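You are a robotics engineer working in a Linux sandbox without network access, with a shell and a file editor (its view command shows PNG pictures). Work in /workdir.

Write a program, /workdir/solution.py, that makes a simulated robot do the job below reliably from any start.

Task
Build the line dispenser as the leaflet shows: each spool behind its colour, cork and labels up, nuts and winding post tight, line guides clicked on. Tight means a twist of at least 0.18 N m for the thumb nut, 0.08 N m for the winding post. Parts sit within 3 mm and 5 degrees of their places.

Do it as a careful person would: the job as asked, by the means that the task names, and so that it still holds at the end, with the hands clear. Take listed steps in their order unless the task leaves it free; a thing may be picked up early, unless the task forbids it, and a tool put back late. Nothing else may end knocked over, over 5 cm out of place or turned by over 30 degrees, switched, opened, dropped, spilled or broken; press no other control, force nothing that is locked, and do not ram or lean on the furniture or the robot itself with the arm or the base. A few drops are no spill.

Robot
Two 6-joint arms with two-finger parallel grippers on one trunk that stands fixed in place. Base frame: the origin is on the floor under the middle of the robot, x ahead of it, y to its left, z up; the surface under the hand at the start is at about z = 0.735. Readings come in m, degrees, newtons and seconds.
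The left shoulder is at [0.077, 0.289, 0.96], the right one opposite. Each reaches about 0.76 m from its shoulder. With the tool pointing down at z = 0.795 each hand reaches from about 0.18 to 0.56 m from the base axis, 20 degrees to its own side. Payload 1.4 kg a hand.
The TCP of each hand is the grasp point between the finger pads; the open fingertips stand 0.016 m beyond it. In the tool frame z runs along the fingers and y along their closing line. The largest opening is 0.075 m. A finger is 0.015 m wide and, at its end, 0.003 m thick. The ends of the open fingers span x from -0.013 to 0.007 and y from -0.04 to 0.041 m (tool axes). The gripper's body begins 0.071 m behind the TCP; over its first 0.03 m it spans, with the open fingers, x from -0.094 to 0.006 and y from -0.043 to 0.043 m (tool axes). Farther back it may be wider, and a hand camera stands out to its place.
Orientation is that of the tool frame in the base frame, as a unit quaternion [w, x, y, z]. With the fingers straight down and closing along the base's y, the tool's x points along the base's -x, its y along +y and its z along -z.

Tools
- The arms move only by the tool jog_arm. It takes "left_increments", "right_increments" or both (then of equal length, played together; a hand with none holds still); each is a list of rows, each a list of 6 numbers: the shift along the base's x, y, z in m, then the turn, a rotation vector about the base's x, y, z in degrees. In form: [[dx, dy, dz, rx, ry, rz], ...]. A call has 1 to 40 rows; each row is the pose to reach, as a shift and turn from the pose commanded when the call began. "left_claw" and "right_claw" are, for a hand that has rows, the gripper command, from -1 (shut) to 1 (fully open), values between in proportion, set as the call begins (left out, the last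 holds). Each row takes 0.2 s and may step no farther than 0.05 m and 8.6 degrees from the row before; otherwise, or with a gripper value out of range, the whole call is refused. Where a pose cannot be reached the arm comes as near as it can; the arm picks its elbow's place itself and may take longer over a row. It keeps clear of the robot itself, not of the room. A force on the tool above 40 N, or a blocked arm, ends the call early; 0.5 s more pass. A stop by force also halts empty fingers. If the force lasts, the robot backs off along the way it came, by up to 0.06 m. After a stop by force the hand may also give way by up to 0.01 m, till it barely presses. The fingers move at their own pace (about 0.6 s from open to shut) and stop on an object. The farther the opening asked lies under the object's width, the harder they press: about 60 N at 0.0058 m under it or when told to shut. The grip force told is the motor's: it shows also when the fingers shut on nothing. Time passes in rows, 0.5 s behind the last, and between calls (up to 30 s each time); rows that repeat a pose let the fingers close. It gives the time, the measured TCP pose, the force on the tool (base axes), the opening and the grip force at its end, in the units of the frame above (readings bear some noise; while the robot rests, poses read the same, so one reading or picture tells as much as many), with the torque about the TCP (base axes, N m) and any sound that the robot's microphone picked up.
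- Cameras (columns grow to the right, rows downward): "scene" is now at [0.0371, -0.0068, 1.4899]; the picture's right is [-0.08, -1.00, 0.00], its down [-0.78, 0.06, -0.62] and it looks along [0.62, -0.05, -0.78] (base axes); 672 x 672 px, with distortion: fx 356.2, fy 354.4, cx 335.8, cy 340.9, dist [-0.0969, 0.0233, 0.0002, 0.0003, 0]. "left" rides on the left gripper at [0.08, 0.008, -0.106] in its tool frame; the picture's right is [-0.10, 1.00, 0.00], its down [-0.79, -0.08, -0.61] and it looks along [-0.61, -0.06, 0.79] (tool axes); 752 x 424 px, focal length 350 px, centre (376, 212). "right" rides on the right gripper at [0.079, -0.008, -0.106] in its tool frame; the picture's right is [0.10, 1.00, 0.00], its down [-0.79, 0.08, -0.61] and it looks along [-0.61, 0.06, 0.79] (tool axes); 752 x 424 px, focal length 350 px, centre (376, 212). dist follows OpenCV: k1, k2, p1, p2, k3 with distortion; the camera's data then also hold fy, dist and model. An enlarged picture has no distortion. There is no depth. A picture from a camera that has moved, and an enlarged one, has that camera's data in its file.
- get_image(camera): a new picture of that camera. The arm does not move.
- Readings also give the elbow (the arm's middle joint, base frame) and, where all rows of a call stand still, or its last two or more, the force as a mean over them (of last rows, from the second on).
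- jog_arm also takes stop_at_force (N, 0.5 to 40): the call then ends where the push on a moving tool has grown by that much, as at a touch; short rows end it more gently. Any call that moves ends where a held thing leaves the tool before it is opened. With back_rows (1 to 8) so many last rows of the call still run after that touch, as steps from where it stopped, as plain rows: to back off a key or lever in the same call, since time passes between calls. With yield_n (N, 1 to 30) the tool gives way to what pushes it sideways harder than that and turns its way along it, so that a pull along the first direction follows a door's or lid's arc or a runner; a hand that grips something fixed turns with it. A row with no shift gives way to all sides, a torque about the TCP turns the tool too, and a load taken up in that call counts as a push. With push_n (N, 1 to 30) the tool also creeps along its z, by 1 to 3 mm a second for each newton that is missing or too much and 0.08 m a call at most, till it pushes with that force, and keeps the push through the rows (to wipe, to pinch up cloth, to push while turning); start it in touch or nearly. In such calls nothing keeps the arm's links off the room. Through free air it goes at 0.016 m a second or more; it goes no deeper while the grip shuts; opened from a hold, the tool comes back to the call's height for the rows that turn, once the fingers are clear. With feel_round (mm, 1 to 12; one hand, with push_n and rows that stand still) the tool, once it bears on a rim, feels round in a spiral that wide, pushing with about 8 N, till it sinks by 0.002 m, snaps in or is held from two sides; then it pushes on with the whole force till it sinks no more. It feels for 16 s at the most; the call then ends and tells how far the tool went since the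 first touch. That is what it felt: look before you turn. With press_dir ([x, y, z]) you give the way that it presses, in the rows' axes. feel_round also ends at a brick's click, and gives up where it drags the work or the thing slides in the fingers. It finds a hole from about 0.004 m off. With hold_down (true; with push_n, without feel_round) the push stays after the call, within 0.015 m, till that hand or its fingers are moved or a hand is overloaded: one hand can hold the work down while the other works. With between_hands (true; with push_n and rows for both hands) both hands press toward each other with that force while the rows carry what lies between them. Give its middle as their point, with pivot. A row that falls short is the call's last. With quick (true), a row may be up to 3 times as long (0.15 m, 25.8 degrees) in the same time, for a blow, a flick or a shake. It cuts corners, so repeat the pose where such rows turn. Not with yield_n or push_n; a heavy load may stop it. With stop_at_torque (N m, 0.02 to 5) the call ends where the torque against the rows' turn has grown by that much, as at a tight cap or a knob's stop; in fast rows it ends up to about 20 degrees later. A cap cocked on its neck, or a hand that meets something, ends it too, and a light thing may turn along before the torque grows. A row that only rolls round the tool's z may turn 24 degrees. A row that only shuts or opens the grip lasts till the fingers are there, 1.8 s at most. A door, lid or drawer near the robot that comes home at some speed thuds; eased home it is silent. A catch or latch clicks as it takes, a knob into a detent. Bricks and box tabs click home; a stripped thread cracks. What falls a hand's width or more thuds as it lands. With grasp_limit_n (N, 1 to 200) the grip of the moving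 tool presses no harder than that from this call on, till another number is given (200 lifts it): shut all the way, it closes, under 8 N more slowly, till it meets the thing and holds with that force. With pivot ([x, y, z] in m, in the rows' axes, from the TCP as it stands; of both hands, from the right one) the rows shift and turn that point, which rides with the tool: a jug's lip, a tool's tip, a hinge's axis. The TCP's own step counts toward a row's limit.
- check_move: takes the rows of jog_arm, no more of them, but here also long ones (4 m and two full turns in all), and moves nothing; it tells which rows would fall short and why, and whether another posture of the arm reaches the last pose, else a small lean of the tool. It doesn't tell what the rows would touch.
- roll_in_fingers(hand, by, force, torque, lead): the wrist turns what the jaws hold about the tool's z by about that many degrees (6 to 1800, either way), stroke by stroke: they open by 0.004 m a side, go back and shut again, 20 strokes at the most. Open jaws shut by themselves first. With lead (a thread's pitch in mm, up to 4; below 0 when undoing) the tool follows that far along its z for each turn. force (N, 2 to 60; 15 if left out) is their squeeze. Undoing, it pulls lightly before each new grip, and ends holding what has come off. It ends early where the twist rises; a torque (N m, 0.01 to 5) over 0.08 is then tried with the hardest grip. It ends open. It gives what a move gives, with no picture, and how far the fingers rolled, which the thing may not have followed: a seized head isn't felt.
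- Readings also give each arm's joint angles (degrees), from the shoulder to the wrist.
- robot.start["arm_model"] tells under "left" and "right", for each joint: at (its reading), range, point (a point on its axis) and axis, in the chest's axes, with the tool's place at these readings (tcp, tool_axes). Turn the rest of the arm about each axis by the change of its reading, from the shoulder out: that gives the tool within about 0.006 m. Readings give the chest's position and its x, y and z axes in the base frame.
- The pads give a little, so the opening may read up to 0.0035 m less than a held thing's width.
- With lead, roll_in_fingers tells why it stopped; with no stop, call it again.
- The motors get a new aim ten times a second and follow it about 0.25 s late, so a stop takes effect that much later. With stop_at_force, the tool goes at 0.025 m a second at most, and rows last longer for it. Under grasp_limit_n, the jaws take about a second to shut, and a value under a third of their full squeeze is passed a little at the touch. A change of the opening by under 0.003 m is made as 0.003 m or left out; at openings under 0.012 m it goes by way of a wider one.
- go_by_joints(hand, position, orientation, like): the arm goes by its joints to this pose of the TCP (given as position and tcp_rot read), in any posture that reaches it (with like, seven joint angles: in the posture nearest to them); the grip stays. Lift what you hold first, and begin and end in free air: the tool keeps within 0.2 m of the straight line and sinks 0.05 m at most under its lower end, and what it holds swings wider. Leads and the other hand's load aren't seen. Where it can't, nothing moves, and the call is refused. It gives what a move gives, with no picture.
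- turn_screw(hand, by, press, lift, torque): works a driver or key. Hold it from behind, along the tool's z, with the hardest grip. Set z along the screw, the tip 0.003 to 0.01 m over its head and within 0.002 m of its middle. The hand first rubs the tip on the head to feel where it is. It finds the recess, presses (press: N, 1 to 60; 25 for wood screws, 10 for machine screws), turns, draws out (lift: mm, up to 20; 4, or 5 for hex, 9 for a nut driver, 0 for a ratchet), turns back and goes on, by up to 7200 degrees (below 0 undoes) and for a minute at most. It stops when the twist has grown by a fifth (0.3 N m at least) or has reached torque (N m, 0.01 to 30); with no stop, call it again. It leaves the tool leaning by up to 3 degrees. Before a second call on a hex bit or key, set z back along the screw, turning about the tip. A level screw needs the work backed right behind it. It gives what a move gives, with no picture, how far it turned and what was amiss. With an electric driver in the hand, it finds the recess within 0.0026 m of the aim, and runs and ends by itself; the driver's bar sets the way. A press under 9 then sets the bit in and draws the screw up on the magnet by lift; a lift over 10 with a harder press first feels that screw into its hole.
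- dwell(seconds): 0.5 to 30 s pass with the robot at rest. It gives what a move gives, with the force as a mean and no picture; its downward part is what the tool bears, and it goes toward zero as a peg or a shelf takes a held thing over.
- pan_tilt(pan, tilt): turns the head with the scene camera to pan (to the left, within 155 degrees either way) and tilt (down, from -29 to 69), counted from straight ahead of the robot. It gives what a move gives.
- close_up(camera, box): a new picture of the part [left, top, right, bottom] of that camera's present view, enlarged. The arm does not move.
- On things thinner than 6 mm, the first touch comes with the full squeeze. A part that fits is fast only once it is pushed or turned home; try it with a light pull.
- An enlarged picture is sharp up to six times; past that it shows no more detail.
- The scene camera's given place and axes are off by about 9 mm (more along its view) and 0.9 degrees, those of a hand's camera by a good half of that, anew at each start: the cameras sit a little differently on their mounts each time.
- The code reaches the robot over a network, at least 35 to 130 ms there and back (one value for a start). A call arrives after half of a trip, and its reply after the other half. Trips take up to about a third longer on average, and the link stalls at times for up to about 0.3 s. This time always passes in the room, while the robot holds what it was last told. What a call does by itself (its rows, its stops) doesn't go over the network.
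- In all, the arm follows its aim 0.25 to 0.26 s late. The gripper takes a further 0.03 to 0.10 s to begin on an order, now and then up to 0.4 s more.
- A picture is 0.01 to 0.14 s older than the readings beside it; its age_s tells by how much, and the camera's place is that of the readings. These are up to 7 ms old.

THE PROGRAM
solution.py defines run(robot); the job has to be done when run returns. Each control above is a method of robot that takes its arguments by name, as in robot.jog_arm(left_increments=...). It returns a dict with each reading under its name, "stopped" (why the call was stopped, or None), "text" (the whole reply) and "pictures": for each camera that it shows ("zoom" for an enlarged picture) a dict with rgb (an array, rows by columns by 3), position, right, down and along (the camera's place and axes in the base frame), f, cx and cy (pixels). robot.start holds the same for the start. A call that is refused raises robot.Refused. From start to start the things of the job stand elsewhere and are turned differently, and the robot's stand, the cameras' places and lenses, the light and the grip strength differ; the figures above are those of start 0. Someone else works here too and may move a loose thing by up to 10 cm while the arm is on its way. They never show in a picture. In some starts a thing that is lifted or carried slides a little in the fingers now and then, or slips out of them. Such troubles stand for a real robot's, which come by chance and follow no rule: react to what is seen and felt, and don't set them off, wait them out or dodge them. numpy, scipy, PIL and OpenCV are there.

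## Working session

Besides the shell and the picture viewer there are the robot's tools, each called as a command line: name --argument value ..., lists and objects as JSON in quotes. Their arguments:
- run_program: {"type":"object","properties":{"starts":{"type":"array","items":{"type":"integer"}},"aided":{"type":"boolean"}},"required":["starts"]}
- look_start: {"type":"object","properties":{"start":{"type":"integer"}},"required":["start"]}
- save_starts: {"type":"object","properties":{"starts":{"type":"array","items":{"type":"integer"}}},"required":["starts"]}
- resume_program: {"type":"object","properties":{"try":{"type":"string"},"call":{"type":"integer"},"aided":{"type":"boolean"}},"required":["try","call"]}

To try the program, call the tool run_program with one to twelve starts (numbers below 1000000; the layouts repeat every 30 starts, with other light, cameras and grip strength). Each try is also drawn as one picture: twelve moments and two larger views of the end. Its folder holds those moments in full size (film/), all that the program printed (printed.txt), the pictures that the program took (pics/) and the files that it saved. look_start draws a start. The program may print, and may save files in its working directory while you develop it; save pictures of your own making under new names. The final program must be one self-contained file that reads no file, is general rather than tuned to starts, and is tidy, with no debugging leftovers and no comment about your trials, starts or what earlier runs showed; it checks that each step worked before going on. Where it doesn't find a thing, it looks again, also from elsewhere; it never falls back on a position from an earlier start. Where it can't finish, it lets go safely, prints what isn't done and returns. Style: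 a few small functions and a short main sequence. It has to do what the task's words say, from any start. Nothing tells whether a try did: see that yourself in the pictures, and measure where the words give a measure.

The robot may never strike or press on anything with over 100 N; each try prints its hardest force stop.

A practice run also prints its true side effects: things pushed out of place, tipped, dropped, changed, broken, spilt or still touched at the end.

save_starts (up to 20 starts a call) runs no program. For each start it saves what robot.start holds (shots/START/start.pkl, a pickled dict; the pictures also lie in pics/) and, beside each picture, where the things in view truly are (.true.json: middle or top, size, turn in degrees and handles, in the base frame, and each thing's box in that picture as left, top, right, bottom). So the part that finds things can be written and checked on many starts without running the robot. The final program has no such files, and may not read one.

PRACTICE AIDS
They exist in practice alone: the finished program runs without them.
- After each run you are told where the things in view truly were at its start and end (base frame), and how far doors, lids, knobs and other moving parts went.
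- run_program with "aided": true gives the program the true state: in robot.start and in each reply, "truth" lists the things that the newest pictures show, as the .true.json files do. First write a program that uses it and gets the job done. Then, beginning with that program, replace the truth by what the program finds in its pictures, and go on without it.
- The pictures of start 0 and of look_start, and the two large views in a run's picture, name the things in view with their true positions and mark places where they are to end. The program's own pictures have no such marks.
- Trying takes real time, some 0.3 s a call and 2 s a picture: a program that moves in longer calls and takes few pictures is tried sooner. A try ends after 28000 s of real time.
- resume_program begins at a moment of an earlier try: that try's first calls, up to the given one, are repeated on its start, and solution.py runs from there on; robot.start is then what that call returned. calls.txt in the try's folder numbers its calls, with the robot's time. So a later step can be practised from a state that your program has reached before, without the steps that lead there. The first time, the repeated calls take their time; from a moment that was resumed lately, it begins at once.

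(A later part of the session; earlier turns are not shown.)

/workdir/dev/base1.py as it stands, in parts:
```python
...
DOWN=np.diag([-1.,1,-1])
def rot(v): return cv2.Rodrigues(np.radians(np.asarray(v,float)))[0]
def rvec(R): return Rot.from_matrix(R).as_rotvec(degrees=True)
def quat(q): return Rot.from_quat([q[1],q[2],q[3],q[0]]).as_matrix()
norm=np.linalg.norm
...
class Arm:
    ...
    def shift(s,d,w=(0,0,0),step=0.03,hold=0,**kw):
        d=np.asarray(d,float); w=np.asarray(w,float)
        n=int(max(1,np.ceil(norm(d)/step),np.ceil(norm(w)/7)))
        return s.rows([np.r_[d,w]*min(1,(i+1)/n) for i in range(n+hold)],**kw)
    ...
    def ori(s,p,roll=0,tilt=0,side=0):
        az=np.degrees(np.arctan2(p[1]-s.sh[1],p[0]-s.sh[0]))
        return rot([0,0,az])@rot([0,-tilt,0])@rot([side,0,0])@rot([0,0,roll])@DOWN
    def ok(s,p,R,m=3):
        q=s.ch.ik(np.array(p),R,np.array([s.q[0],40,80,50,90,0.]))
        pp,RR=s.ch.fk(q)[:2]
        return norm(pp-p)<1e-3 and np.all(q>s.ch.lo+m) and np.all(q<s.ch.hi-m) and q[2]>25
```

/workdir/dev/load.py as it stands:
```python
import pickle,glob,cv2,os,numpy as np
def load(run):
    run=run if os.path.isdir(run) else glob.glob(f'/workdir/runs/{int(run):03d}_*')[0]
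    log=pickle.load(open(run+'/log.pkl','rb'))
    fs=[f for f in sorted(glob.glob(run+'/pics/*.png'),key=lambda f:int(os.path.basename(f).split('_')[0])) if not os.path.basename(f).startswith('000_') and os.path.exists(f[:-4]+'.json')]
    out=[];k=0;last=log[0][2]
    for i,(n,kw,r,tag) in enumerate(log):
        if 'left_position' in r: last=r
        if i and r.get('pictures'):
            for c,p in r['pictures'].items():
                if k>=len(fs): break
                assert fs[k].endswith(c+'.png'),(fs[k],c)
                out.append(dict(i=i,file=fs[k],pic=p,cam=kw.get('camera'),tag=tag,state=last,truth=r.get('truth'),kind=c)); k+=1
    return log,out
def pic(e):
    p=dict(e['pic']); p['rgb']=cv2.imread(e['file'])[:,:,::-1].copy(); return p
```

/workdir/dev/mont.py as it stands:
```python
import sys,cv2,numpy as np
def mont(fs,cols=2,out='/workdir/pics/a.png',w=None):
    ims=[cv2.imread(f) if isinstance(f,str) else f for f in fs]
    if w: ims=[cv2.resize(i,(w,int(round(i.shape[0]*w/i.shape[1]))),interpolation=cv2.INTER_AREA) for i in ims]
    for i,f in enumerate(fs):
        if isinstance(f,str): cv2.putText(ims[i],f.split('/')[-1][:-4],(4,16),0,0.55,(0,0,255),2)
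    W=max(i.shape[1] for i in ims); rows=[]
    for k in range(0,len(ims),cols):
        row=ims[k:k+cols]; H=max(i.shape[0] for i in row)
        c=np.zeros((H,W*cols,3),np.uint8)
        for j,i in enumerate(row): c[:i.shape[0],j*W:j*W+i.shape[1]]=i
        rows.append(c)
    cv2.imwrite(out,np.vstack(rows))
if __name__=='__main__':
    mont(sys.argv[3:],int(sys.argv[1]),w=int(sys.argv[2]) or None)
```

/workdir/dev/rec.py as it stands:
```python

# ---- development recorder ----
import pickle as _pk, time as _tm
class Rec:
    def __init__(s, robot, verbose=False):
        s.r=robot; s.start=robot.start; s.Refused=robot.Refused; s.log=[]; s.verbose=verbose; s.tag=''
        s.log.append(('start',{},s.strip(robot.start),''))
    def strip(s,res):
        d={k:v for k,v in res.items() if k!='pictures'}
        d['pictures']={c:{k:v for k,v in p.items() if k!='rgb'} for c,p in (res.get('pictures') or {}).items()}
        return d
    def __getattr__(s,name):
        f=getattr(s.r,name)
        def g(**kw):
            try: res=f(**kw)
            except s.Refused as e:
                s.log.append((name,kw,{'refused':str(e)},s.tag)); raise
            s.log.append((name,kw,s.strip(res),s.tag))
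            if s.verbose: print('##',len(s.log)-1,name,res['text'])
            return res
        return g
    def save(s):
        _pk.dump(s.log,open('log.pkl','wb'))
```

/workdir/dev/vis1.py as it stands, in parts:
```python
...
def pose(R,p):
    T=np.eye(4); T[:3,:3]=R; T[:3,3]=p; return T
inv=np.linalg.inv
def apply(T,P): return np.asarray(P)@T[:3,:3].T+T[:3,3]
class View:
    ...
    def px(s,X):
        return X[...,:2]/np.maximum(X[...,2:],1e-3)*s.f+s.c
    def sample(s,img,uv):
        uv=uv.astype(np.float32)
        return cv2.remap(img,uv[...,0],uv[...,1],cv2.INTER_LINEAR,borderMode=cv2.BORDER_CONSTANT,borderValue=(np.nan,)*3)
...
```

View /workdir/pics/a.png

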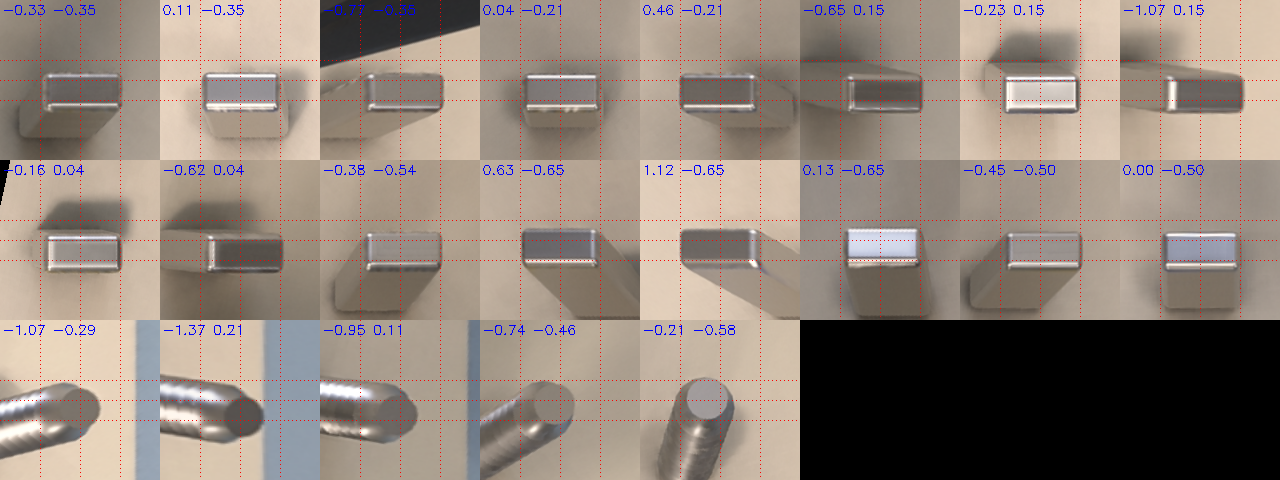

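```bash
cd /workdir/dev; cat > t4.py <<'E'
exec(open('base1.py').read()); exec(open('vis1.py').read())
import pickle; from mont import mont
def tips(v,C,w):
    """C: camera in tool. returns the tip pixels"""
    out=[]
    for sg in(-1,1):
        # resample in the plane z=tip of the tool
        x,y=np.meshgrid(np.arange(.02,-.03,-.0002),sg*(w/2+np.arange(-.018,.022,.0002)),indexing='ij')
        G=np.stack([x,y,np.full_like(x,.016)],-1); uv=v.px(apply(inv(C),G))
        L=v.sample(v.rgb,uv).mean(-1)
        fg=np.percentile(L[-40:],15); bg=np.median(L[:20])
        m=(L<(fg+bg)/2).astype(np.uint8)
        n,lab=cv2.connectedComponents(m); k=np.bincount(lab[-1][m[-1]>0]).argmax(); m=lab==k
        top=np.nonzero(m.sum(1)>=5)[0][0]; col=np.nonzero(m[top+4])[0].mean()
        out.append(uv[top,int(round(col))])
        if bg<2*fg or top==0: return None
    return np.array(out)
R=[]
for s in range(30):
    d=pickle.load(open(f'../shots/{s}/start.pkl','rb'))
    for side in('left','right'):
        v=View(d['pictures'][side]); H=pose(quat(d[side+'_tcp_rot']),d[side+'_position']); C=inv(H)@v.T
        w=d[side+'_width']
        try: t=tips(v,C,w)
        except Exception as e: t=None
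        if t is None: continue
        r=np.c_[(t-v.c)/v.f,[1,1]]@C[:3,:3].T
        k=np.linalg.lstsq(np.c_[-r[0],r[1]],[0,w+.003,0],rcond=None)[0]
        mid=C[:3,3]+(k[0]*r[0]+k[1]*r[1])/2
        R.append(np.r_[mid*1e3,(k[1]*r[1]-k[0]*r[0])*1e3,C[:3,3]*1e3,rvec(C[:3,:3])])
R=np.array(R); print(len(R)); print(np.median(R,0)); print(R.mean(0)); print(R.std(0)); print(R[:8])
E
python3 t4.py
cat > t5.py <<'E'
exec(open('base1.py').read()); exec(open('vis1.py').read())
from load import *; from mont import mont
log,P=load(7); F=[e for e in P if e['tag']=='f']
ims=[]
for e in F[1:6:2]:
    v=View(pic(e)); d=e['state']; H=pose(quat(d['left_tcp_rot']),d['left_position']); C=inv(H)@v.T; w=d['left_width']; print(w)
e=F[6]; v=View(pic(e)); d=e['state']; H=pose(quat(d['left_tcp_rot']),d['left_position'])
x,z=np.meshgrid(np.arange(.11,-.12,-.0004),np.arange(-.16,.04,.0004))
G=np.stack([x,0*x-.02,z],-1); im=np.nan_to_num(v.sample(v.rgb,v.px(apply(inv(v.T)@H,G))))
im=(255*(im/255)**.6)[:,:,::-1].astype(np.uint8).copy()
im[::25,::3]=(0,0,255); im[::3,::25]=(0,0,255)
cv2.imwrite('../pics/a.png',im)
E
python3 t5.py
```

```text
31
[   6.78   -0.42   14.32   -0.14   77.9    -0.08   79.45    7.   -106.47  -28.56  -31.34   91.69]
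[   6.69    0.46   12.75    0.29   77.59    0.26   79.47    2.22 -106.23  -29.21  -30.08   87.98]
[6.4  3.08 7.56 4.28 1.65 2.95 0.49 7.47 0.49 1.03 1.74 5.09]
[[  10.19    2.6     6.09   -2.8    77.76   -1.72   79.29    8.57 -106.72  -28.52  -31.36   91.86]
 [  -6.13    3.89   22.22    0.29   77.9     0.19   78.43    6.75 -105.29  -28.49  -31.25   91.75]
 [  10.69   -2.99   12.09   -0.29   78.     -0.17   79.5    -7.97 -105.56  -30.66  -27.72   81.04]
 [   7.91   -0.61   16.32    0.15   78.      0.09   79.79    7.46 -106.3   -28.56  -31.45   91.78]
 [  -1.37   -0.42   26.73   -5.26   77.51   -3.17   78.9    -7.95 -105.49  -30.7   -27.67   81.2 ]
 [  21.59    4.56   -6.42    4.73   77.61    2.8    79.19   -6.95 -105.46  -30.47  -27.85   81.13]
 [   1.32   -0.9    16.92   -0.43   78.     -0.27   79.15    7.   -106.5   -28.44  -31.42   91.86]
 [   9.87    0.74   12.95    0.44   77.9     0.25   79.34    8.64 -106.69  -28.57  -31.42   91.73]]
0.075
0.038
0.0
```

View /workdir/pics/a.png

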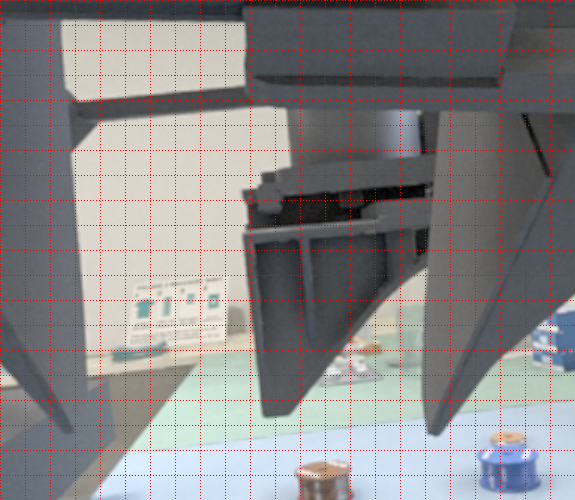

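```bash
cd /workdir/dev; cat > t4.py <<'E'
exec(open('base1.py').read()); exec(open('vis1.py').read())
import pickle; from mont import mont; from load import *
def tips(v,C,w,dbg=None):
    out=[]
    for sg in(-1,1):
        x,y=np.meshgrid(np.arange(.028,-.022,-.0002),sg*(w/2+np.arange(-.018,.022,.0002)),indexing='ij')
        uv=v.px(apply(inv(C),np.stack([x,y,np.full_like(x,.016)],-1)))
        L=np.nan_to_num(v.sample(v.rgb,uv).mean(-1),nan=255)
        m=(L<(np.percentile(L,3)+np.median(L[:60]))/2).astype(np.uint8)
        if dbg is not None: dbg.append(np.dstack([L,L,np.where(m,255,L)]).astype(np.uint8))
        n,lab=cv2.connectedComponents(m); k=np.bincount(lab[m>0]).argmax(); m=lab==k
        top=np.nonzero(m.sum(1)>=5)[0][0]; col=np.nonzero(m[top+4])[0].mean()
        out.append(v.px(apply(inv(C),[x[top,0],np.interp(col,range(len(y[0])),y[0]),.016])))
        if m[top+4].sum()>25 or top==0: return None
    return np.array(out)
def tri(v,C,t,w):
    r=np.c_[(t-v.c)/v.f,[1,1]]@C[:3,:3].T
    k=np.linalg.lstsq(np.c_[-r[0],r[1]],[0,w,0],rcond=None)[0]
    return C[:3,3]+(k[0]*r[0]+k[1]*r[1])/2,k[1]*r[1]-k[0]*r[0]
log,P=load(7); F=[e for e in P if e['tag']=='f']
for e in F[:4]:
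    v=View(pic(e)); d=e['state']; H=pose(quat(d['left_tcp_rot']),d['left_position']); C=inv(H)@v.T; w=d['left_width']
    t=tips(v,C,w); print(w,t is not None and (norm(t[0]-t[1])/v.f*1e3,tri(v,C,t,w+.003)[0]*1e3))
R=[];dbg=[]
for s in range(30):
    d=pickle.load(open(f'../shots/{s}/start.pkl','rb'))
    for side in('left','right'):
        v=View(d['pictures'][side]); H=pose(quat(d[side+'_tcp_rot']),d[side+'_position']); C=inv(H)@v.T
        w=d[side+'_width']
        try: t=tips(v,C,w,dbg)
        except Exception as e: t=None
        if t is None: continue
        mid,b=tri(v,C,t,w+.003)
        R.append(np.r_[mid*1e3,b*1e3,C[:3,3]*1e3,side=='left',v.f])
R=np.array(R); print(len(R)); print(np.median(R,0)); print(R.mean(0)); print(R.std(0)); print(R[:6])
for k in(0,1): print(R[R[:,9]==k].mean(0))
mont(dbg[:32],16,w=100)
E
python3 t4.py
```

```text
0.075 (np.float64(560.188920409433), array([ 8.01, -2.6 , 13.  ]))
0.075 (np.float64(559.6501379262724), array([ 8.01, -2.64, 13.17]))
0.038 (np.float64(294.34824548960876), array([ 7.9 , -2.39, 13.  ]))
0.038 (np.float64(293.91145810641797), array([ 7.93, -2.46, 13.29]))
34
[   6.96    0.24   13.08   -0.14   77.96   -0.09   79.39    7.05 -106.48    1.    349.8 ]
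[   7.25    0.42   12.81   -0.63   77.77   -0.34   79.46    2.26 -106.23    0.65  349.8 ]
[5.12 3.24 5.58 3.41 0.94 1.82 0.48 7.42 0.51 0.48 0.  ]
[[  10.      2.65    6.25   -2.67   77.77   -1.65   79.29    8.57 -106.72    1.    349.8 ]
 [   5.02   -6.83   13.39   -1.98   77.93   -1.23   78.89    7.7  -106.65    1.    349.8 ]
 [   5.65   -0.25    8.97   -0.93   77.98   -0.6    79.96   -7.4  -105.91    0.    349.8 ]
 [  -6.01    3.73   22.05    0.29   77.9     0.19   78.43    6.75 -105.29    1.    349.8 ]
 [  10.77   -3.05   11.94   -0.29   78.     -0.17   79.5    -7.97 -105.56    0.    349.8 ]
 [   7.91   -0.61   16.32    0.15   78.      0.09   79.79    7.46 -106.3     1.    349.8 ]]
[   9.4    -0.24   11.52   -0.85   77.44   -0.38   79.41   -7.76 -105.66    0.    349.8 ]
[   6.08    0.78   13.51   -0.51   77.95   -0.31   79.48    7.72 -106.54    1.    349.8 ]
```

```bash
cd /workdir/dev; cat > t6.py <<'E'
exec(open('base1.py').read()); exec(open('vis1.py').read())
import pickle; from mont import mont
out=[]
for side in('left','right'):
    acc=np.zeros((424,752,3),np.float32)
    for s in range(30):
        d=pickle.load(open(f'../shots/{s}/start.pkl','rb'))
        g=cv2.GaussianBlur(np.log(d['pictures'][side]['rgb'].astype(np.float32).mean(-1)+10),(0,0),.8)
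        m=np.hypot(cv2.Sobel(g,-1,1,0),cv2.Sobel(g,-1,0,1))
        if s<9: acc[:,:,s%3]=np.maximum(acc[:,:,s%3],np.clip(m*150-40,0,255)) if s<3 else acc[:,:,s%3]
    out.append(acc.astype(np.uint8))
    acc=np.mean([pickle.load(open(f'../shots/{s}/start.pkl','rb'))['pictures'][side]['rgb'].mean(-1)<85 for s in range(30)],0)
    out.append(np.dstack([255-acc*255]*3).astype(np.uint8))
mont(out,2)
E
python3 t6.py
```

```text
(no output)
```

View /workdir/pics/a.png

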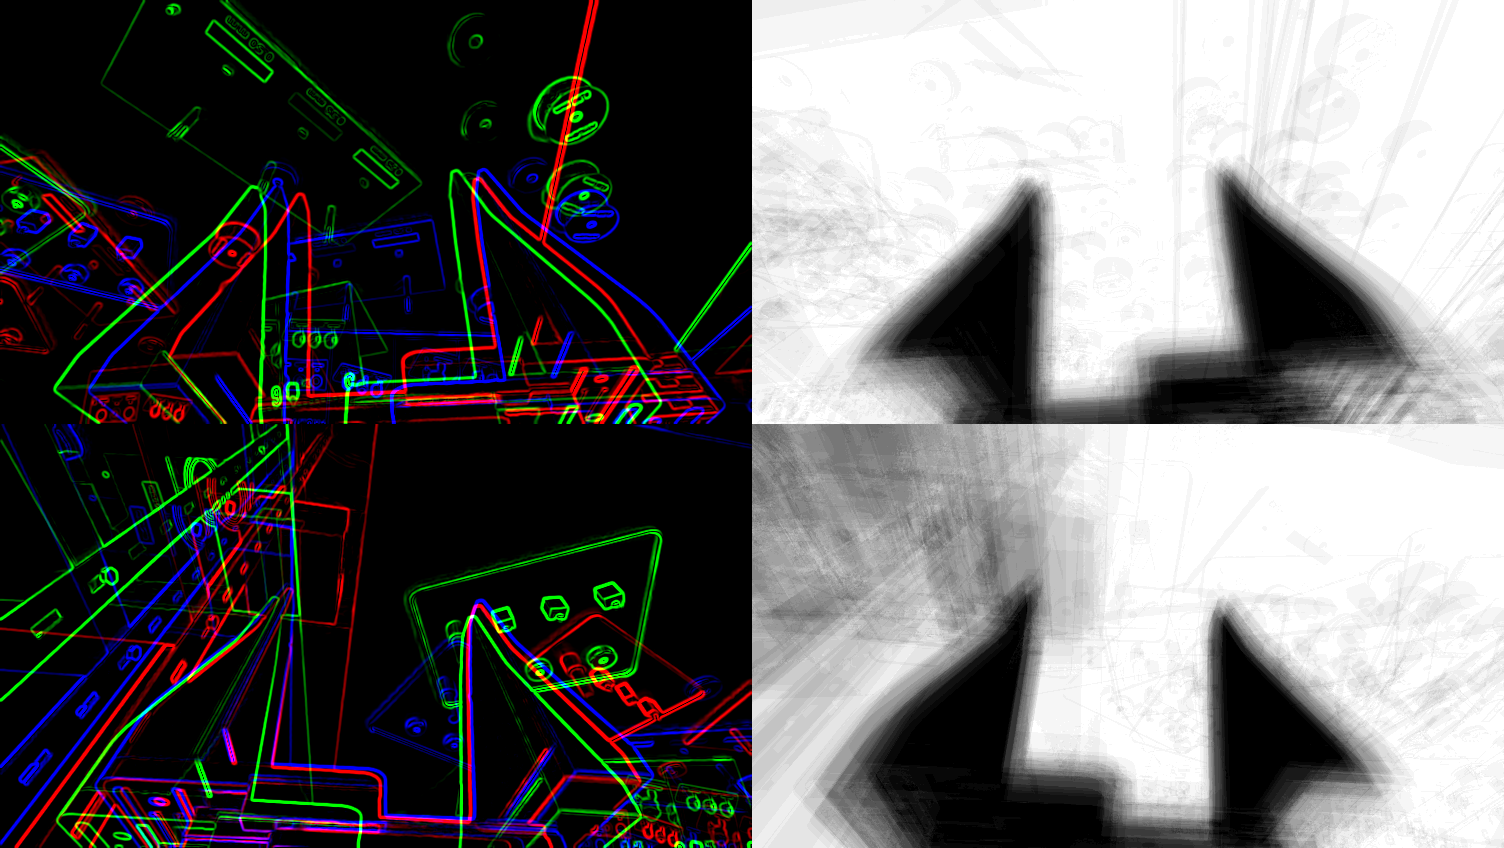

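```bash
cd /workdir/dev; cat > fm.py <<'E'
exec(open('base1.py').read()); exec(open('vis1.py').read())
import pickle; from mont import mont; from load import *
from scipy.optimize import least_squares
log,P=load(7); F=[e for e in P if e['tag']=='f']
def mkv(p,d,side):
    v=View(p); H=pose(quat(d[side+'_tcp_rot']),d[side+'_position']); return [v,inv(v.T)@H,inv(v.T)@H,d[side+'_width']]
V=[mkv(pic(e),e['state'],'left') for e in F[0:6:2]]
# epipolar triangulation for a first model
v,T,_,w=V[0]; C=inv(T); C=pose(np.eye(3),[-.0022,.0025,.0025])@C
def scan(v,C,ang,sg,w):
    d=np.array([-np.sin(ang),0,np.cos(ang)]); t=np.arange(-1.1,1.1,.001)
    G=C[:3,3]+.1*(d+t[:,None]*[0,1,0]); L=np.nan_to_num(v.sample(v.rgb,v.px(apply(inv(C),G))[None])[0].mean(-1),nan=200)
    m=L<85; e=np.nonzero(np.diff(m.astype(int)))[0]; e=t[e]
    return e
for ang in np.radians(np.arange(33,66,2.5)):
    a=scan(V[0][0],C,ang,1,.075); b=scan(V[1][0],C,ang,1,.038)
    if len(a)==4 and len(b)==4:
        k=.0185/abs(a-b); d=np.array([-np.sin(ang),0,np.cos(ang)])
        print(round(np.degrees(ang),1),*[((C[:3,3]+k[i]*(d+[0,a[i],0])-[0,.0375*np.sign(i-1.5),0])*1e3).round(1) for i in range(4)])
    else: print(np.degrees(ang),a,b)
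E
python3 fm.py
```

```text
33.0 [ 6.9 -3.7  5.3] [-0.8 -0.6 17.3] [-1.5  0.4 18.2] [4.3 4.  9.3]
35.5 [-0.48 -0.03 -0.01 -0.01  0.01  0.03  0.07  0.08  0.1   0.1   0.19  0.27] [-0.45 -0.44 -0.44 -0.13 -0.13 -0.11  0.06  0.12]
38.0 [  6.3  -7.6 -12.3] [-12.5  -1.2  11.7] [-12.5   0.3  11.7] [ 4.4  7.2 -9.9]
40.5 [-1.05 -0.52 -0.22 -0.21 -0.21 -0.2  -0.19  0.19  0.34] [-0.36 -0.2   0.07  0.17]
43.0 [-0.9  -0.87 -0.58 -0.33 -0.28 -0.28  0.19  0.38] [-0.4  -0.21  0.07  0.21  0.67  0.68]
45.5 [-0.72 -0.67 -0.63 -0.34  0.2   0.43  0.58  0.67  0.68  0.71] [-0.64 -0.64 -0.45 -0.21  0.07  0.25  0.58  0.67  0.72  0.72]
48.00000000000001 [-1.03 -0.92 -0.92 -0.91 -0.9  -0.9  -0.9  -0.69 -0.34  0.2   0.47  0.57  0.62] [-1.03 -0.93 -0.89 -0.6  -0.6  -0.6  -0.6  -0.49 -0.21  0.07  0.28  0.58  0.58  0.59  0.61  0.61  0.61]
50.5 [-1.07 -0.96 -0.87 -0.77 -0.34  0.2   0.51  0.83  0.83  0.88  0.88] [-0.95 -0.87 -0.77 -0.7  -0.6  -0.59 -0.54 -0.21  0.07  0.32  0.83  0.83  0.88  0.88]
53.0 [-0.79 -0.34  0.2   0.55] [-0.78 -0.77 -0.75 -0.71 -0.6  -0.59 -0.58 -0.21  0.07  0.35]
55.5 [-1.07 -0.92 -0.9  -0.83 -0.34  0.2   0.57] [-1.09 -1.07 -0.94 -0.9  -0.89 -0.87 -0.61 -0.22  0.07  0.37]
58.00000000000001 [-1.09 -1.07 -0.94 -0.92 -0.91 -0.89 -0.89 -0.88 -0.87 -0.86 -0.85 -0.34  0.2   0.59] [-0.75 -0.72 -0.71 -0.67 -0.63 -0.22  0.07  0.38]
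60.5 [  1.2 -25.1 -60.6] [ 16.7  22.9 -69.3] [ 48.  -29.9 -87. ] [  1.9  24.8 -61. ]
63.0 [-0.75 -0.34 -0.09  0.62] [-0.56  0.4 ]
65.5 [-0.67 -0.34 -0.09  0.29  0.41  0.43  0.54  0.57  0.81  0.81] [-0.51  0.36]
```

```bash
cd /workdir/dev; cat > e6.py <<'E'
def run(robot):
    robot=Rec(robot)
    try: main(robot)
    finally: robot.save()
def main(robot):
    A={k:Arm(robot,k) for k in('left','right')}
    for a in A.values():
        sg=1 if a.side=='left' else -1
        p=np.array([0.30,0.27*sg,0.87]); R=rot([0,22,0])@DOWN; print(a.ok(p,R))
        a.shift(p-a.p,rvec(R@a.R.T),hold=2); print(a.q)
        for claw in (1,.33,-.33,-1):
            a.shift([0,0,0],claw=claw,hold=2); robot.tag='f'; robot.get_image(camera=a.side)
        p=np.array([0.20,0.54*sg,0.95]); R=a.ori(p)
        a.shift(p-a.p,rvec(R@a.R.T),claw=1)
    robot.pan_tilt(pan=0,tilt=58); robot.tag='s'
    robot.get_image(camera='scene')
    for box in ([40,150,360,470],[312,150,632,470]): robot.close_up(camera='scene',box=box)
E
cat base1.py vis1.py rec.py e6.py > ../solution.py
```

```text
(no output)
```

run_program --starts '[0,13,22]' --aided true

```text
start 0: the program ran to its end; ended at 23 s after 24 calls; force stops 0; side effects: none; picture: runs/009_start0/film.png
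truly, at the start (base frame, m): dispenser base middle [0.594, 0.046, 0.769], turned -77.0 degrees; brake disc middle [0.441, 0.266, 0.74], turned 13.0 degrees; suture spool middle [0.656, 0.267, 0.749], turned -114.0 degrees; brake disc middle [0.447, -0.003, 0.74], turned -73.0 degrees; suture spool middle [0.602, 0.354, 0.749], turned -99.0 degrees; suture spool middle [0.49, 0.338, 0.749], turned -89.0 degrees; thumb nut middle [0.626, -0.243, 0.747], turned -24.0 degrees; line guide middle [0.544, -0.207, 0.755], turned -106.0 degrees; thumb nut middle [0.597, -0.307, 0.747], turned -24.0 degrees; line guide middle [0.523, -0.254, 0.755], turned -126.0 degrees; thumb nut middle [0.569, -0.371, 0.747], turned -24.0 degrees; line guide middle [0.501, -0.301, 0.755], turned -109.0 degrees; winding post middle [0.485, -0.35, 0.77], turned -24.0 degrees; fittings tray middle [0.55, -0.291, 0.74], turned -114.0 degrees
truly, at the end (base frame, m): dispenser base middle [0.594, 0.046, 0.769], turned -77.0 degrees; brake disc middle [0.441, 0.266, 0.74], turned 13.0 degrees; suture spool middle [0.656, 0.267, 0.749], turned -114.0 degrees; brake disc middle [0.447, -0.003, 0.74], turned -73.0 degrees; suture spool middle [0.602, 0.354, 0.749], turned -99.0 degrees; brake disc middle [0.571, 0.278, 0.74], turned 177.0 degrees; suture spool middle [0.49, 0.338, 0.749], turned -89.0 degrees; thumb nut middle [0.626, -0.243, 0.747], turned -24.0 degrees; line guide middle [0.544, -0.207, 0.755], turned -106.0 degrees; thumb nut middle [0.597, -0.307, 0.747], turned -24.0 degrees; line guide middle [0.523, -0.254, 0.755], turned -126.0 degrees; thumb nut middle [0.569, -0.371, 0.747], turned -24.0 degrees; line guide middle [0.501, -0.301, 0.755], turned -109.0 degrees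; winding post middle [0.485, -0.35, 0.77], turned -24.0 degrees; tissue box middle [0.257, -0.935, 0.886], turned 176.0 degrees
True
[  5.14  27.93 101.52  71.87  87.62   5.61]
True
[  4.84  27.73 103.01  70.46  88.87   4.29]

start 13: the program ran to its end; ended at 24 s after 24 calls; force stops 0; side effects: none; picture: runs/009_start13/film.png
truly, at the start (base frame, m): dispenser base middle [0.394, -0.179, 0.769], turned -174.0 degrees; brake disc middle [0.629, -0.106, 0.74], turned -113.0 degrees; suture spool middle [0.546, 0.152, 0.749], turned -110.0 degrees; brake disc middle [0.625, 0.192, 0.74], turned -111.0 degrees; suture spool middle [0.658, 0.032, 0.749], turned -99.0 degrees; brake disc middle [0.611, -0.264, 0.74], turned -104.0 degrees; suture spool middle [0.417, 0.019, 0.749], turned -32.0 degrees; thumb nut middle [0.57, -0.495, 0.747], turned -34.0 degrees; line guide middle [0.495, -0.445, 0.755], turned -116.0 degrees; thumb nut middle [0.531, -0.554, 0.747], turned -34.0 degrees; line guide middle [0.466, -0.489, 0.755], turned -136.0 degrees; thumb nut middle [0.492, -0.612, 0.747], turned -34.0 degrees; line guide middle [0.437, -0.532, 0.755], turned -119.0 degrees; winding post middle [0.413, -0.577, 0.77], turned -34.0 degrees; fittings tray middle [0.486, -0.53, 0.74], turned -124.0 degrees
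truly, at the end (base frame, m): dispenser base middle [0.394, -0.179, 0.769], turned -174.0 degrees; brake disc middle [0.629, -0.106, 0.74], turned -113.0 degrees; suture spool middle [0.546, 0.152, 0.749], turned -110.0 degrees; brake disc middle [0.625, 0.192, 0.74], turned -111.0 degrees; suture spool middle [0.658, 0.032, 0.749], turned -99.0 degrees; brake disc middle [0.611, -0.264, 0.74], turned -104.0 degrees; suture spool middle [0.417, 0.019, 0.749], turned -32.0 degrees; thumb nut middle [0.57, -0.495, 0.747], turned -34.0 degrees; line guide middle [0.495, -0.445, 0.755], turned -116.0 degrees; thumb nut middle [0.531, -0.554, 0.747], turned -34.0 degrees; line guide middle [0.466, -0.489, 0.755], turned -136.0 degrees; thumb nut middle [0.492, -0.612, 0.747], turned -34.0 degrees; line guide middle [0.437, -0.532, 0.755], turned -119.0 degrees; winding post middle [0.413, -0.577, 0.77], turned -34.0 degrees; fittings tray middle [0.486, -0.53, 0.74], turned -124.0 degrees
True
[  4.79  27.83 102.27  71.88  88.66   3.94]
True
[  5.07  27.88 103.18  70.11  88.73   4.24]

start 22: the program ran to its end; ended at 23 s after 24 calls; force stops 0; side effects: none; picture: runs/009_start22/film.png
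truly, at the start (base frame, m): dispenser base middle [0.386, 0.122, 0.769], turned 25.0 degrees; brake disc middle [0.425, 0.339, 0.74], turned -98.0 degrees; suture spool middle [0.595, 0.456, 0.749], turned -134.0 degrees; brake disc middle [0.549, 0.317, 0.74], turned 121.0 degrees; suture spool middle [0.768, 0.453, 0.749], turned -60.0 degrees; brake disc middle [0.629, 0.293, 0.74], turned -59.0 degrees; suture spool middle [0.495, 0.436, 0.749], turned -79.0 degrees; thumb nut middle [0.501, -0.082, 0.747], turned 27.0 degrees; line guide middle [0.421, -0.123, 0.755], turned -55.0 degrees; thumb nut middle [0.533, -0.144, 0.747], turned 27.0 degrees; line guide middle [0.445, -0.169, 0.755], turned -75.0 degrees; thumb nut middle [0.565, -0.206, 0.747], turned 27.0 degrees; line guide middle [0.468, -0.215, 0.755], turned -58.0 degrees; winding post middle [0.496, -0.258, 0.77], turned 27.0 degrees; fittings tray middle [0.491, -0.171, 0.74], turned -63.0 degrees
truly, at the end (base frame, m): dispenser base middle [0.386, 0.122, 0.769], turned 25.0 degrees; brake disc middle [0.425, 0.339, 0.74], turned -98.0 degrees; suture spool middle [0.595, 0.456, 0.749], turned -134.0 degrees; brake disc middle [0.549, 0.317, 0.74], turned 121.0 degrees; suture spool middle [0.768, 0.453, 0.749], turned -60.0 degrees; brake disc middle [0.629, 0.293, 0.74], turned -59.0 degrees; suture spool middle [0.495, 0.436, 0.749], turned -79.0 degrees; thumb nut middle [0.501, -0.082, 0.747], turned 27.0 degrees; line guide middle [0.421, -0.123, 0.755], turned -55.0 degrees; thumb nut middle [0.533, -0.144, 0.747], turned 27.0 degrees; line guide middle [0.445, -0.169, 0.755], turned -75.0 degrees; thumb nut middle [0.565, -0.206, 0.747], turned 27.0 degrees; line guide middle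 [0.468, -0.215, 0.755], turned -58.0 degrees; winding post middle [0.496, -0.258, 0.77], turned 27.0 degrees; tissue box middle [0.257, -0.835, 0.886], turned 176.0 degrees
True
[  4.67  28.07 103.13  69.88  89.08   4.02]
True
[  4.38  28.26 102.57  71.98  88.75   3.55]
```

```bash
cd /workdir/dev; python3 -c "
from load import *
from mont import mont
fs=[];ss=[]
for r in (9,10,11):
    log,P=load(r); f=[e['file'] for e in P if e['tag']=='f']; fs+=[f[0],f[2],f[4]]; ss+=[[e['file'] for e in P if e['tag']=='s'][0]]
mont(fs+ss,3,w=480)
"
```

```text
Traceback (most recent call last):
  File "<string>", line 6, in <module>
    log,P=load(r); f=[e['file'] for e in P if e['tag']=='f']; fs+=[f[0],f[2],f[4]]; ss+=[[e['file'] for e in P if e['tag']=='s'][0]]
          ~~~~^^^
  File "/workdir/dev/load.py", line 3, in load
    run=run if os.path.isdir(run) else glob.glob(f'/workdir/runs/{int(run):03d}_*')[0]
                                       ~~~~~~~~~~~~~~~~~~~~~~~~~~~~~~~~~~~~~~~~~~~~^^^
IndexError: list index out of range
```

View /workdir/pics/a.png

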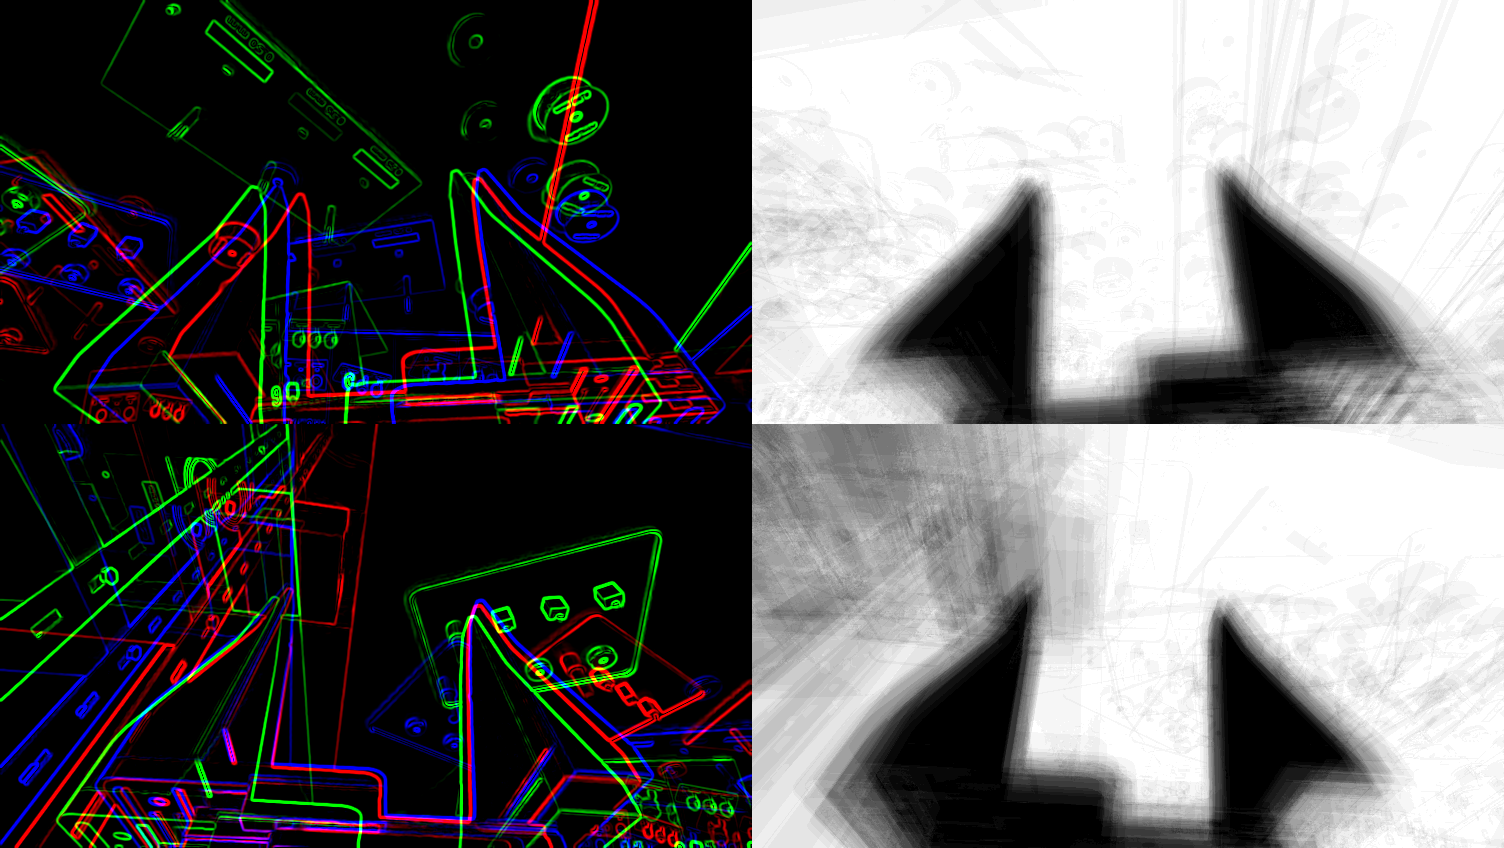

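```bash
cd /workdir; ls; ls dev runs; wc -l dev/*.py; cat dev/base1.py
```

```text
dev
dump.py
pics
runs
shots
solution.py
start0
dev:
ba1.py
ba2.py
base0.py
base1.py
c1.py
e1.py
e2.py
e3.py
e4.py
e5.py
e6.py
f1.py
f2.py
f3.py
fm.py
g1.py
jd.pkl
kin.py
load.py
mont.py
plate.pkl
rec.py
t1.py
t2.py
t3.py
t4.py
t5.py
t6.py
vis1.py
zz.pkl

runs:
003_start10
004_start10
005_start9
006_start9
007_start10
008_start20
009_start0
009_start13
009_start22
   26 dev/ba1.py
   39 dev/ba2.py
   31 dev/base0.py
   92 dev/base1.py
   40 dev/c1.py
   35 dev/e1.py
   49 dev/e2.py
   27 dev/e3.py
   37 dev/e4.py
   28 dev/e5.py
   17 dev/e6.py
   15 dev/f1.py
   35 dev/f2.py
   14 dev/f3.py
   20 dev/fm.py
   20 dev/g1.py
   34 dev/kin.py
   16 dev/load.py
   15 dev/mont.py
   23 dev/rec.py
   25 dev/t1.py
   19 dev/t2.py
   18 dev/t3.py
   37 dev/t4.py
   12 dev/t5.py
   14 dev/t6.py
  108 dev/vis1.py
  846 total
import numpy as np, cv2
from scipy.spatial.transform import Rotation as Rot
np.set_printoptions(precision=2, suppress=True, linewidth=160)
DOWN=np.diag([-1.,1,-1])
def rot(v): return cv2.Rodrigues(np.radians(np.asarray(v,float)))[0]
def rvec(R): return Rot.from_matrix(R).as_rotvec(degrees=True)
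def quat(q): return Rot.from_quat([q[1],q[2],q[3],q[0]]).as_matrix()
norm=np.linalg.norm
class Chain:
    """Kinematics of one arm, from the model that the robot gives."""
    def __init__(s, start, side):
        m = start['arm_model'][side]
        use = [0, 1, 3, 4, 5, 6]
        s.at = np.array(m['at'])[use]
        s.lo, s.hi = np.array(m['range'])[use].T
        s.pt = np.array(m['point'])[use] + start['chest position']
        s.ax = np.array(m['axis'])[use]
        s.ax /= np.linalg.norm(s.ax, axis=1)[:, None]
        s.p0 = np.array(m['tcp']) + start['chest position']
        s.R0 = Rot.from_matrix(np.array(m['tool_axes']).T).as_matrix()
    def fk(s, q):
        R, t = np.eye(3), np.zeros(3)
        pts, axs = [], []
        for a, c, d in zip(s.ax, s.pt, q - s.at):
            pts.append(R @ c + t); axs.append(R @ a)
            Rj = cv2.Rodrigues(a * np.radians(d))[0]
            t = R @ (c - Rj @ c) + t
            R = R @ Rj
        p = R @ s.p0 + t
        axs, pts = np.array(axs), np.array(pts)
        J = np.vstack([np.cross(axs, p - pts).T, axs.T])
        return p, R @ s.R0, J, pts, axs
    def ik(s, p, R, q, clip=False):
        q = q.copy()
        for _ in range(40):
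            pp, RR, J = s.fk(q)[:3]
            e = np.r_[p - pp, np.radians(rvec(R @ RR.T))]
            if np.abs(e).max() < 1e-6: break
            dq = np.degrees(np.linalg.solve(J.T @ J + 1e-6 * np.eye(6), J.T @ e))
            q += dq / max(1, np.abs(dq).max() / 15)
            if clip: q = np.clip(q, s.lo, s.hi)
        return q
PLAY=np.array([0.33,1.35,0.8,0.6,0.68,0.55])
class Arm:
    def __init__(s,robot,side):
        s.robot=robot; s.side=side; s.ch=Chain(robot.start,side)
        s.sh=s.ch.pt[0][:2]
        s.take(robot.start)
        s.pc,s.Rc=s.p.copy(),s.R.copy()
    def take(s,r):
        s.last=r
        s.p=np.array(r[s.side+'_position']); s.R=quat(r[s.side+'_tcp_rot'])
        s.q=s.ch.ik(s.p,s.R,np.delete(r[s.side+'_joint angles'],2))
        s.F=np.array(r[s.side+'_wrist_force']); s.Tq=np.array(r[s.side+'_wrist_torque']); s.w=r[s.side+'_width']
        return r
    def rows(s,rows,claw=None,**kw):
        kw[s.side+'_increments']=[[float(v) for v in r] for r in rows]
        if claw is not None: kw[s.side+'_claw']=float(claw)
        r=s.take(s.robot.jog_arm(**kw))
        s.pc=s.pc+np.array(rows[-1][:3]); s.Rc=rot(rows[-1][3:])@s.Rc
        return r
    def shift(s,d,w=(0,0,0),step=0.03,hold=0,**kw):
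        d=np.asarray(d,float); w=np.asarray(w,float)
        n=int(max(1,np.ceil(norm(d)/step),np.ceil(norm(w)/7)))
        return s.rows([np.r_[d,w]*min(1,(i+1)/n) for i in range(n+hold)],**kw)
    def glide(s,p,R,step=0.03,turn=6,lead=0.75,hold=1,**kw):
        d=np.array(p)-s.p; w=rvec(R@s.R.T)
        n=int(max(2,np.ceil(norm(d)/step),np.ceil(norm(w)/turn)))
        ts=list(np.arange(1,n+1)/n)
        if norm(d)>0.012: ts=ts[:-1]+[1-.5/n,1-.2/n,1]
        ts=[min(ts[0],.002/max(norm(d),1e-6))*.5]+ts
        q=s.q; lag=s.ch.ik(s.pc,s.Rc,q)-q; rows=[]
        total=s.ch.ik(np.array(p),R,q)-q
        for t in ts:
            qn=s.ch.ik(s.p+d*t,rot(w*t)@s.R,q); way=np.sign(qn-q)*(abs(total)>[.03,.04,.05,.1,.12,.2]); q=qn
            lag=np.where(way==0,lag,way*np.clip(way*lag,lead*PLAY,1.7*PLAY))
            pc,Rc=s.ch.fk(q+lag)[:2]
            rows.append(np.r_[pc-s.pc,rvec(Rc@s.Rc.T)])
        return s.rows(rows+rows[-1:]*hold,**kw)
    def goto(s,p,R,tol=0.002,n=4,**kw):
        s.hist=[]
        for i in range(n):
            r=s.glide(p,R,**kw); s.hist.append(norm(s.p-p)*1e3)
            if norm(s.p-p)<tol and norm(rvec(R@s.R.T))<0.5+tol*200: break
        return r
    def ori(s,p,roll=0,tilt=0,side=0):
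        az=np.degrees(np.arctan2(p[1]-s.sh[1],p[0]-s.sh[0]))
        return rot([0,0,az])@rot([0,-tilt,0])@rot([side,0,0])@rot([0,0,roll])@DOWN
    def ok(s,p,R,m=3):
        q=s.ch.ik(np.array(p),R,np.array([s.q[0],40,80,50,90,0.]))
        pp,RR=s.ch.fk(q)[:2]
        return norm(pp-p)<1e-3 and np.all(q>s.ch.lo+m) and np.all(q<s.ch.hi-m) and q[2]>25
```

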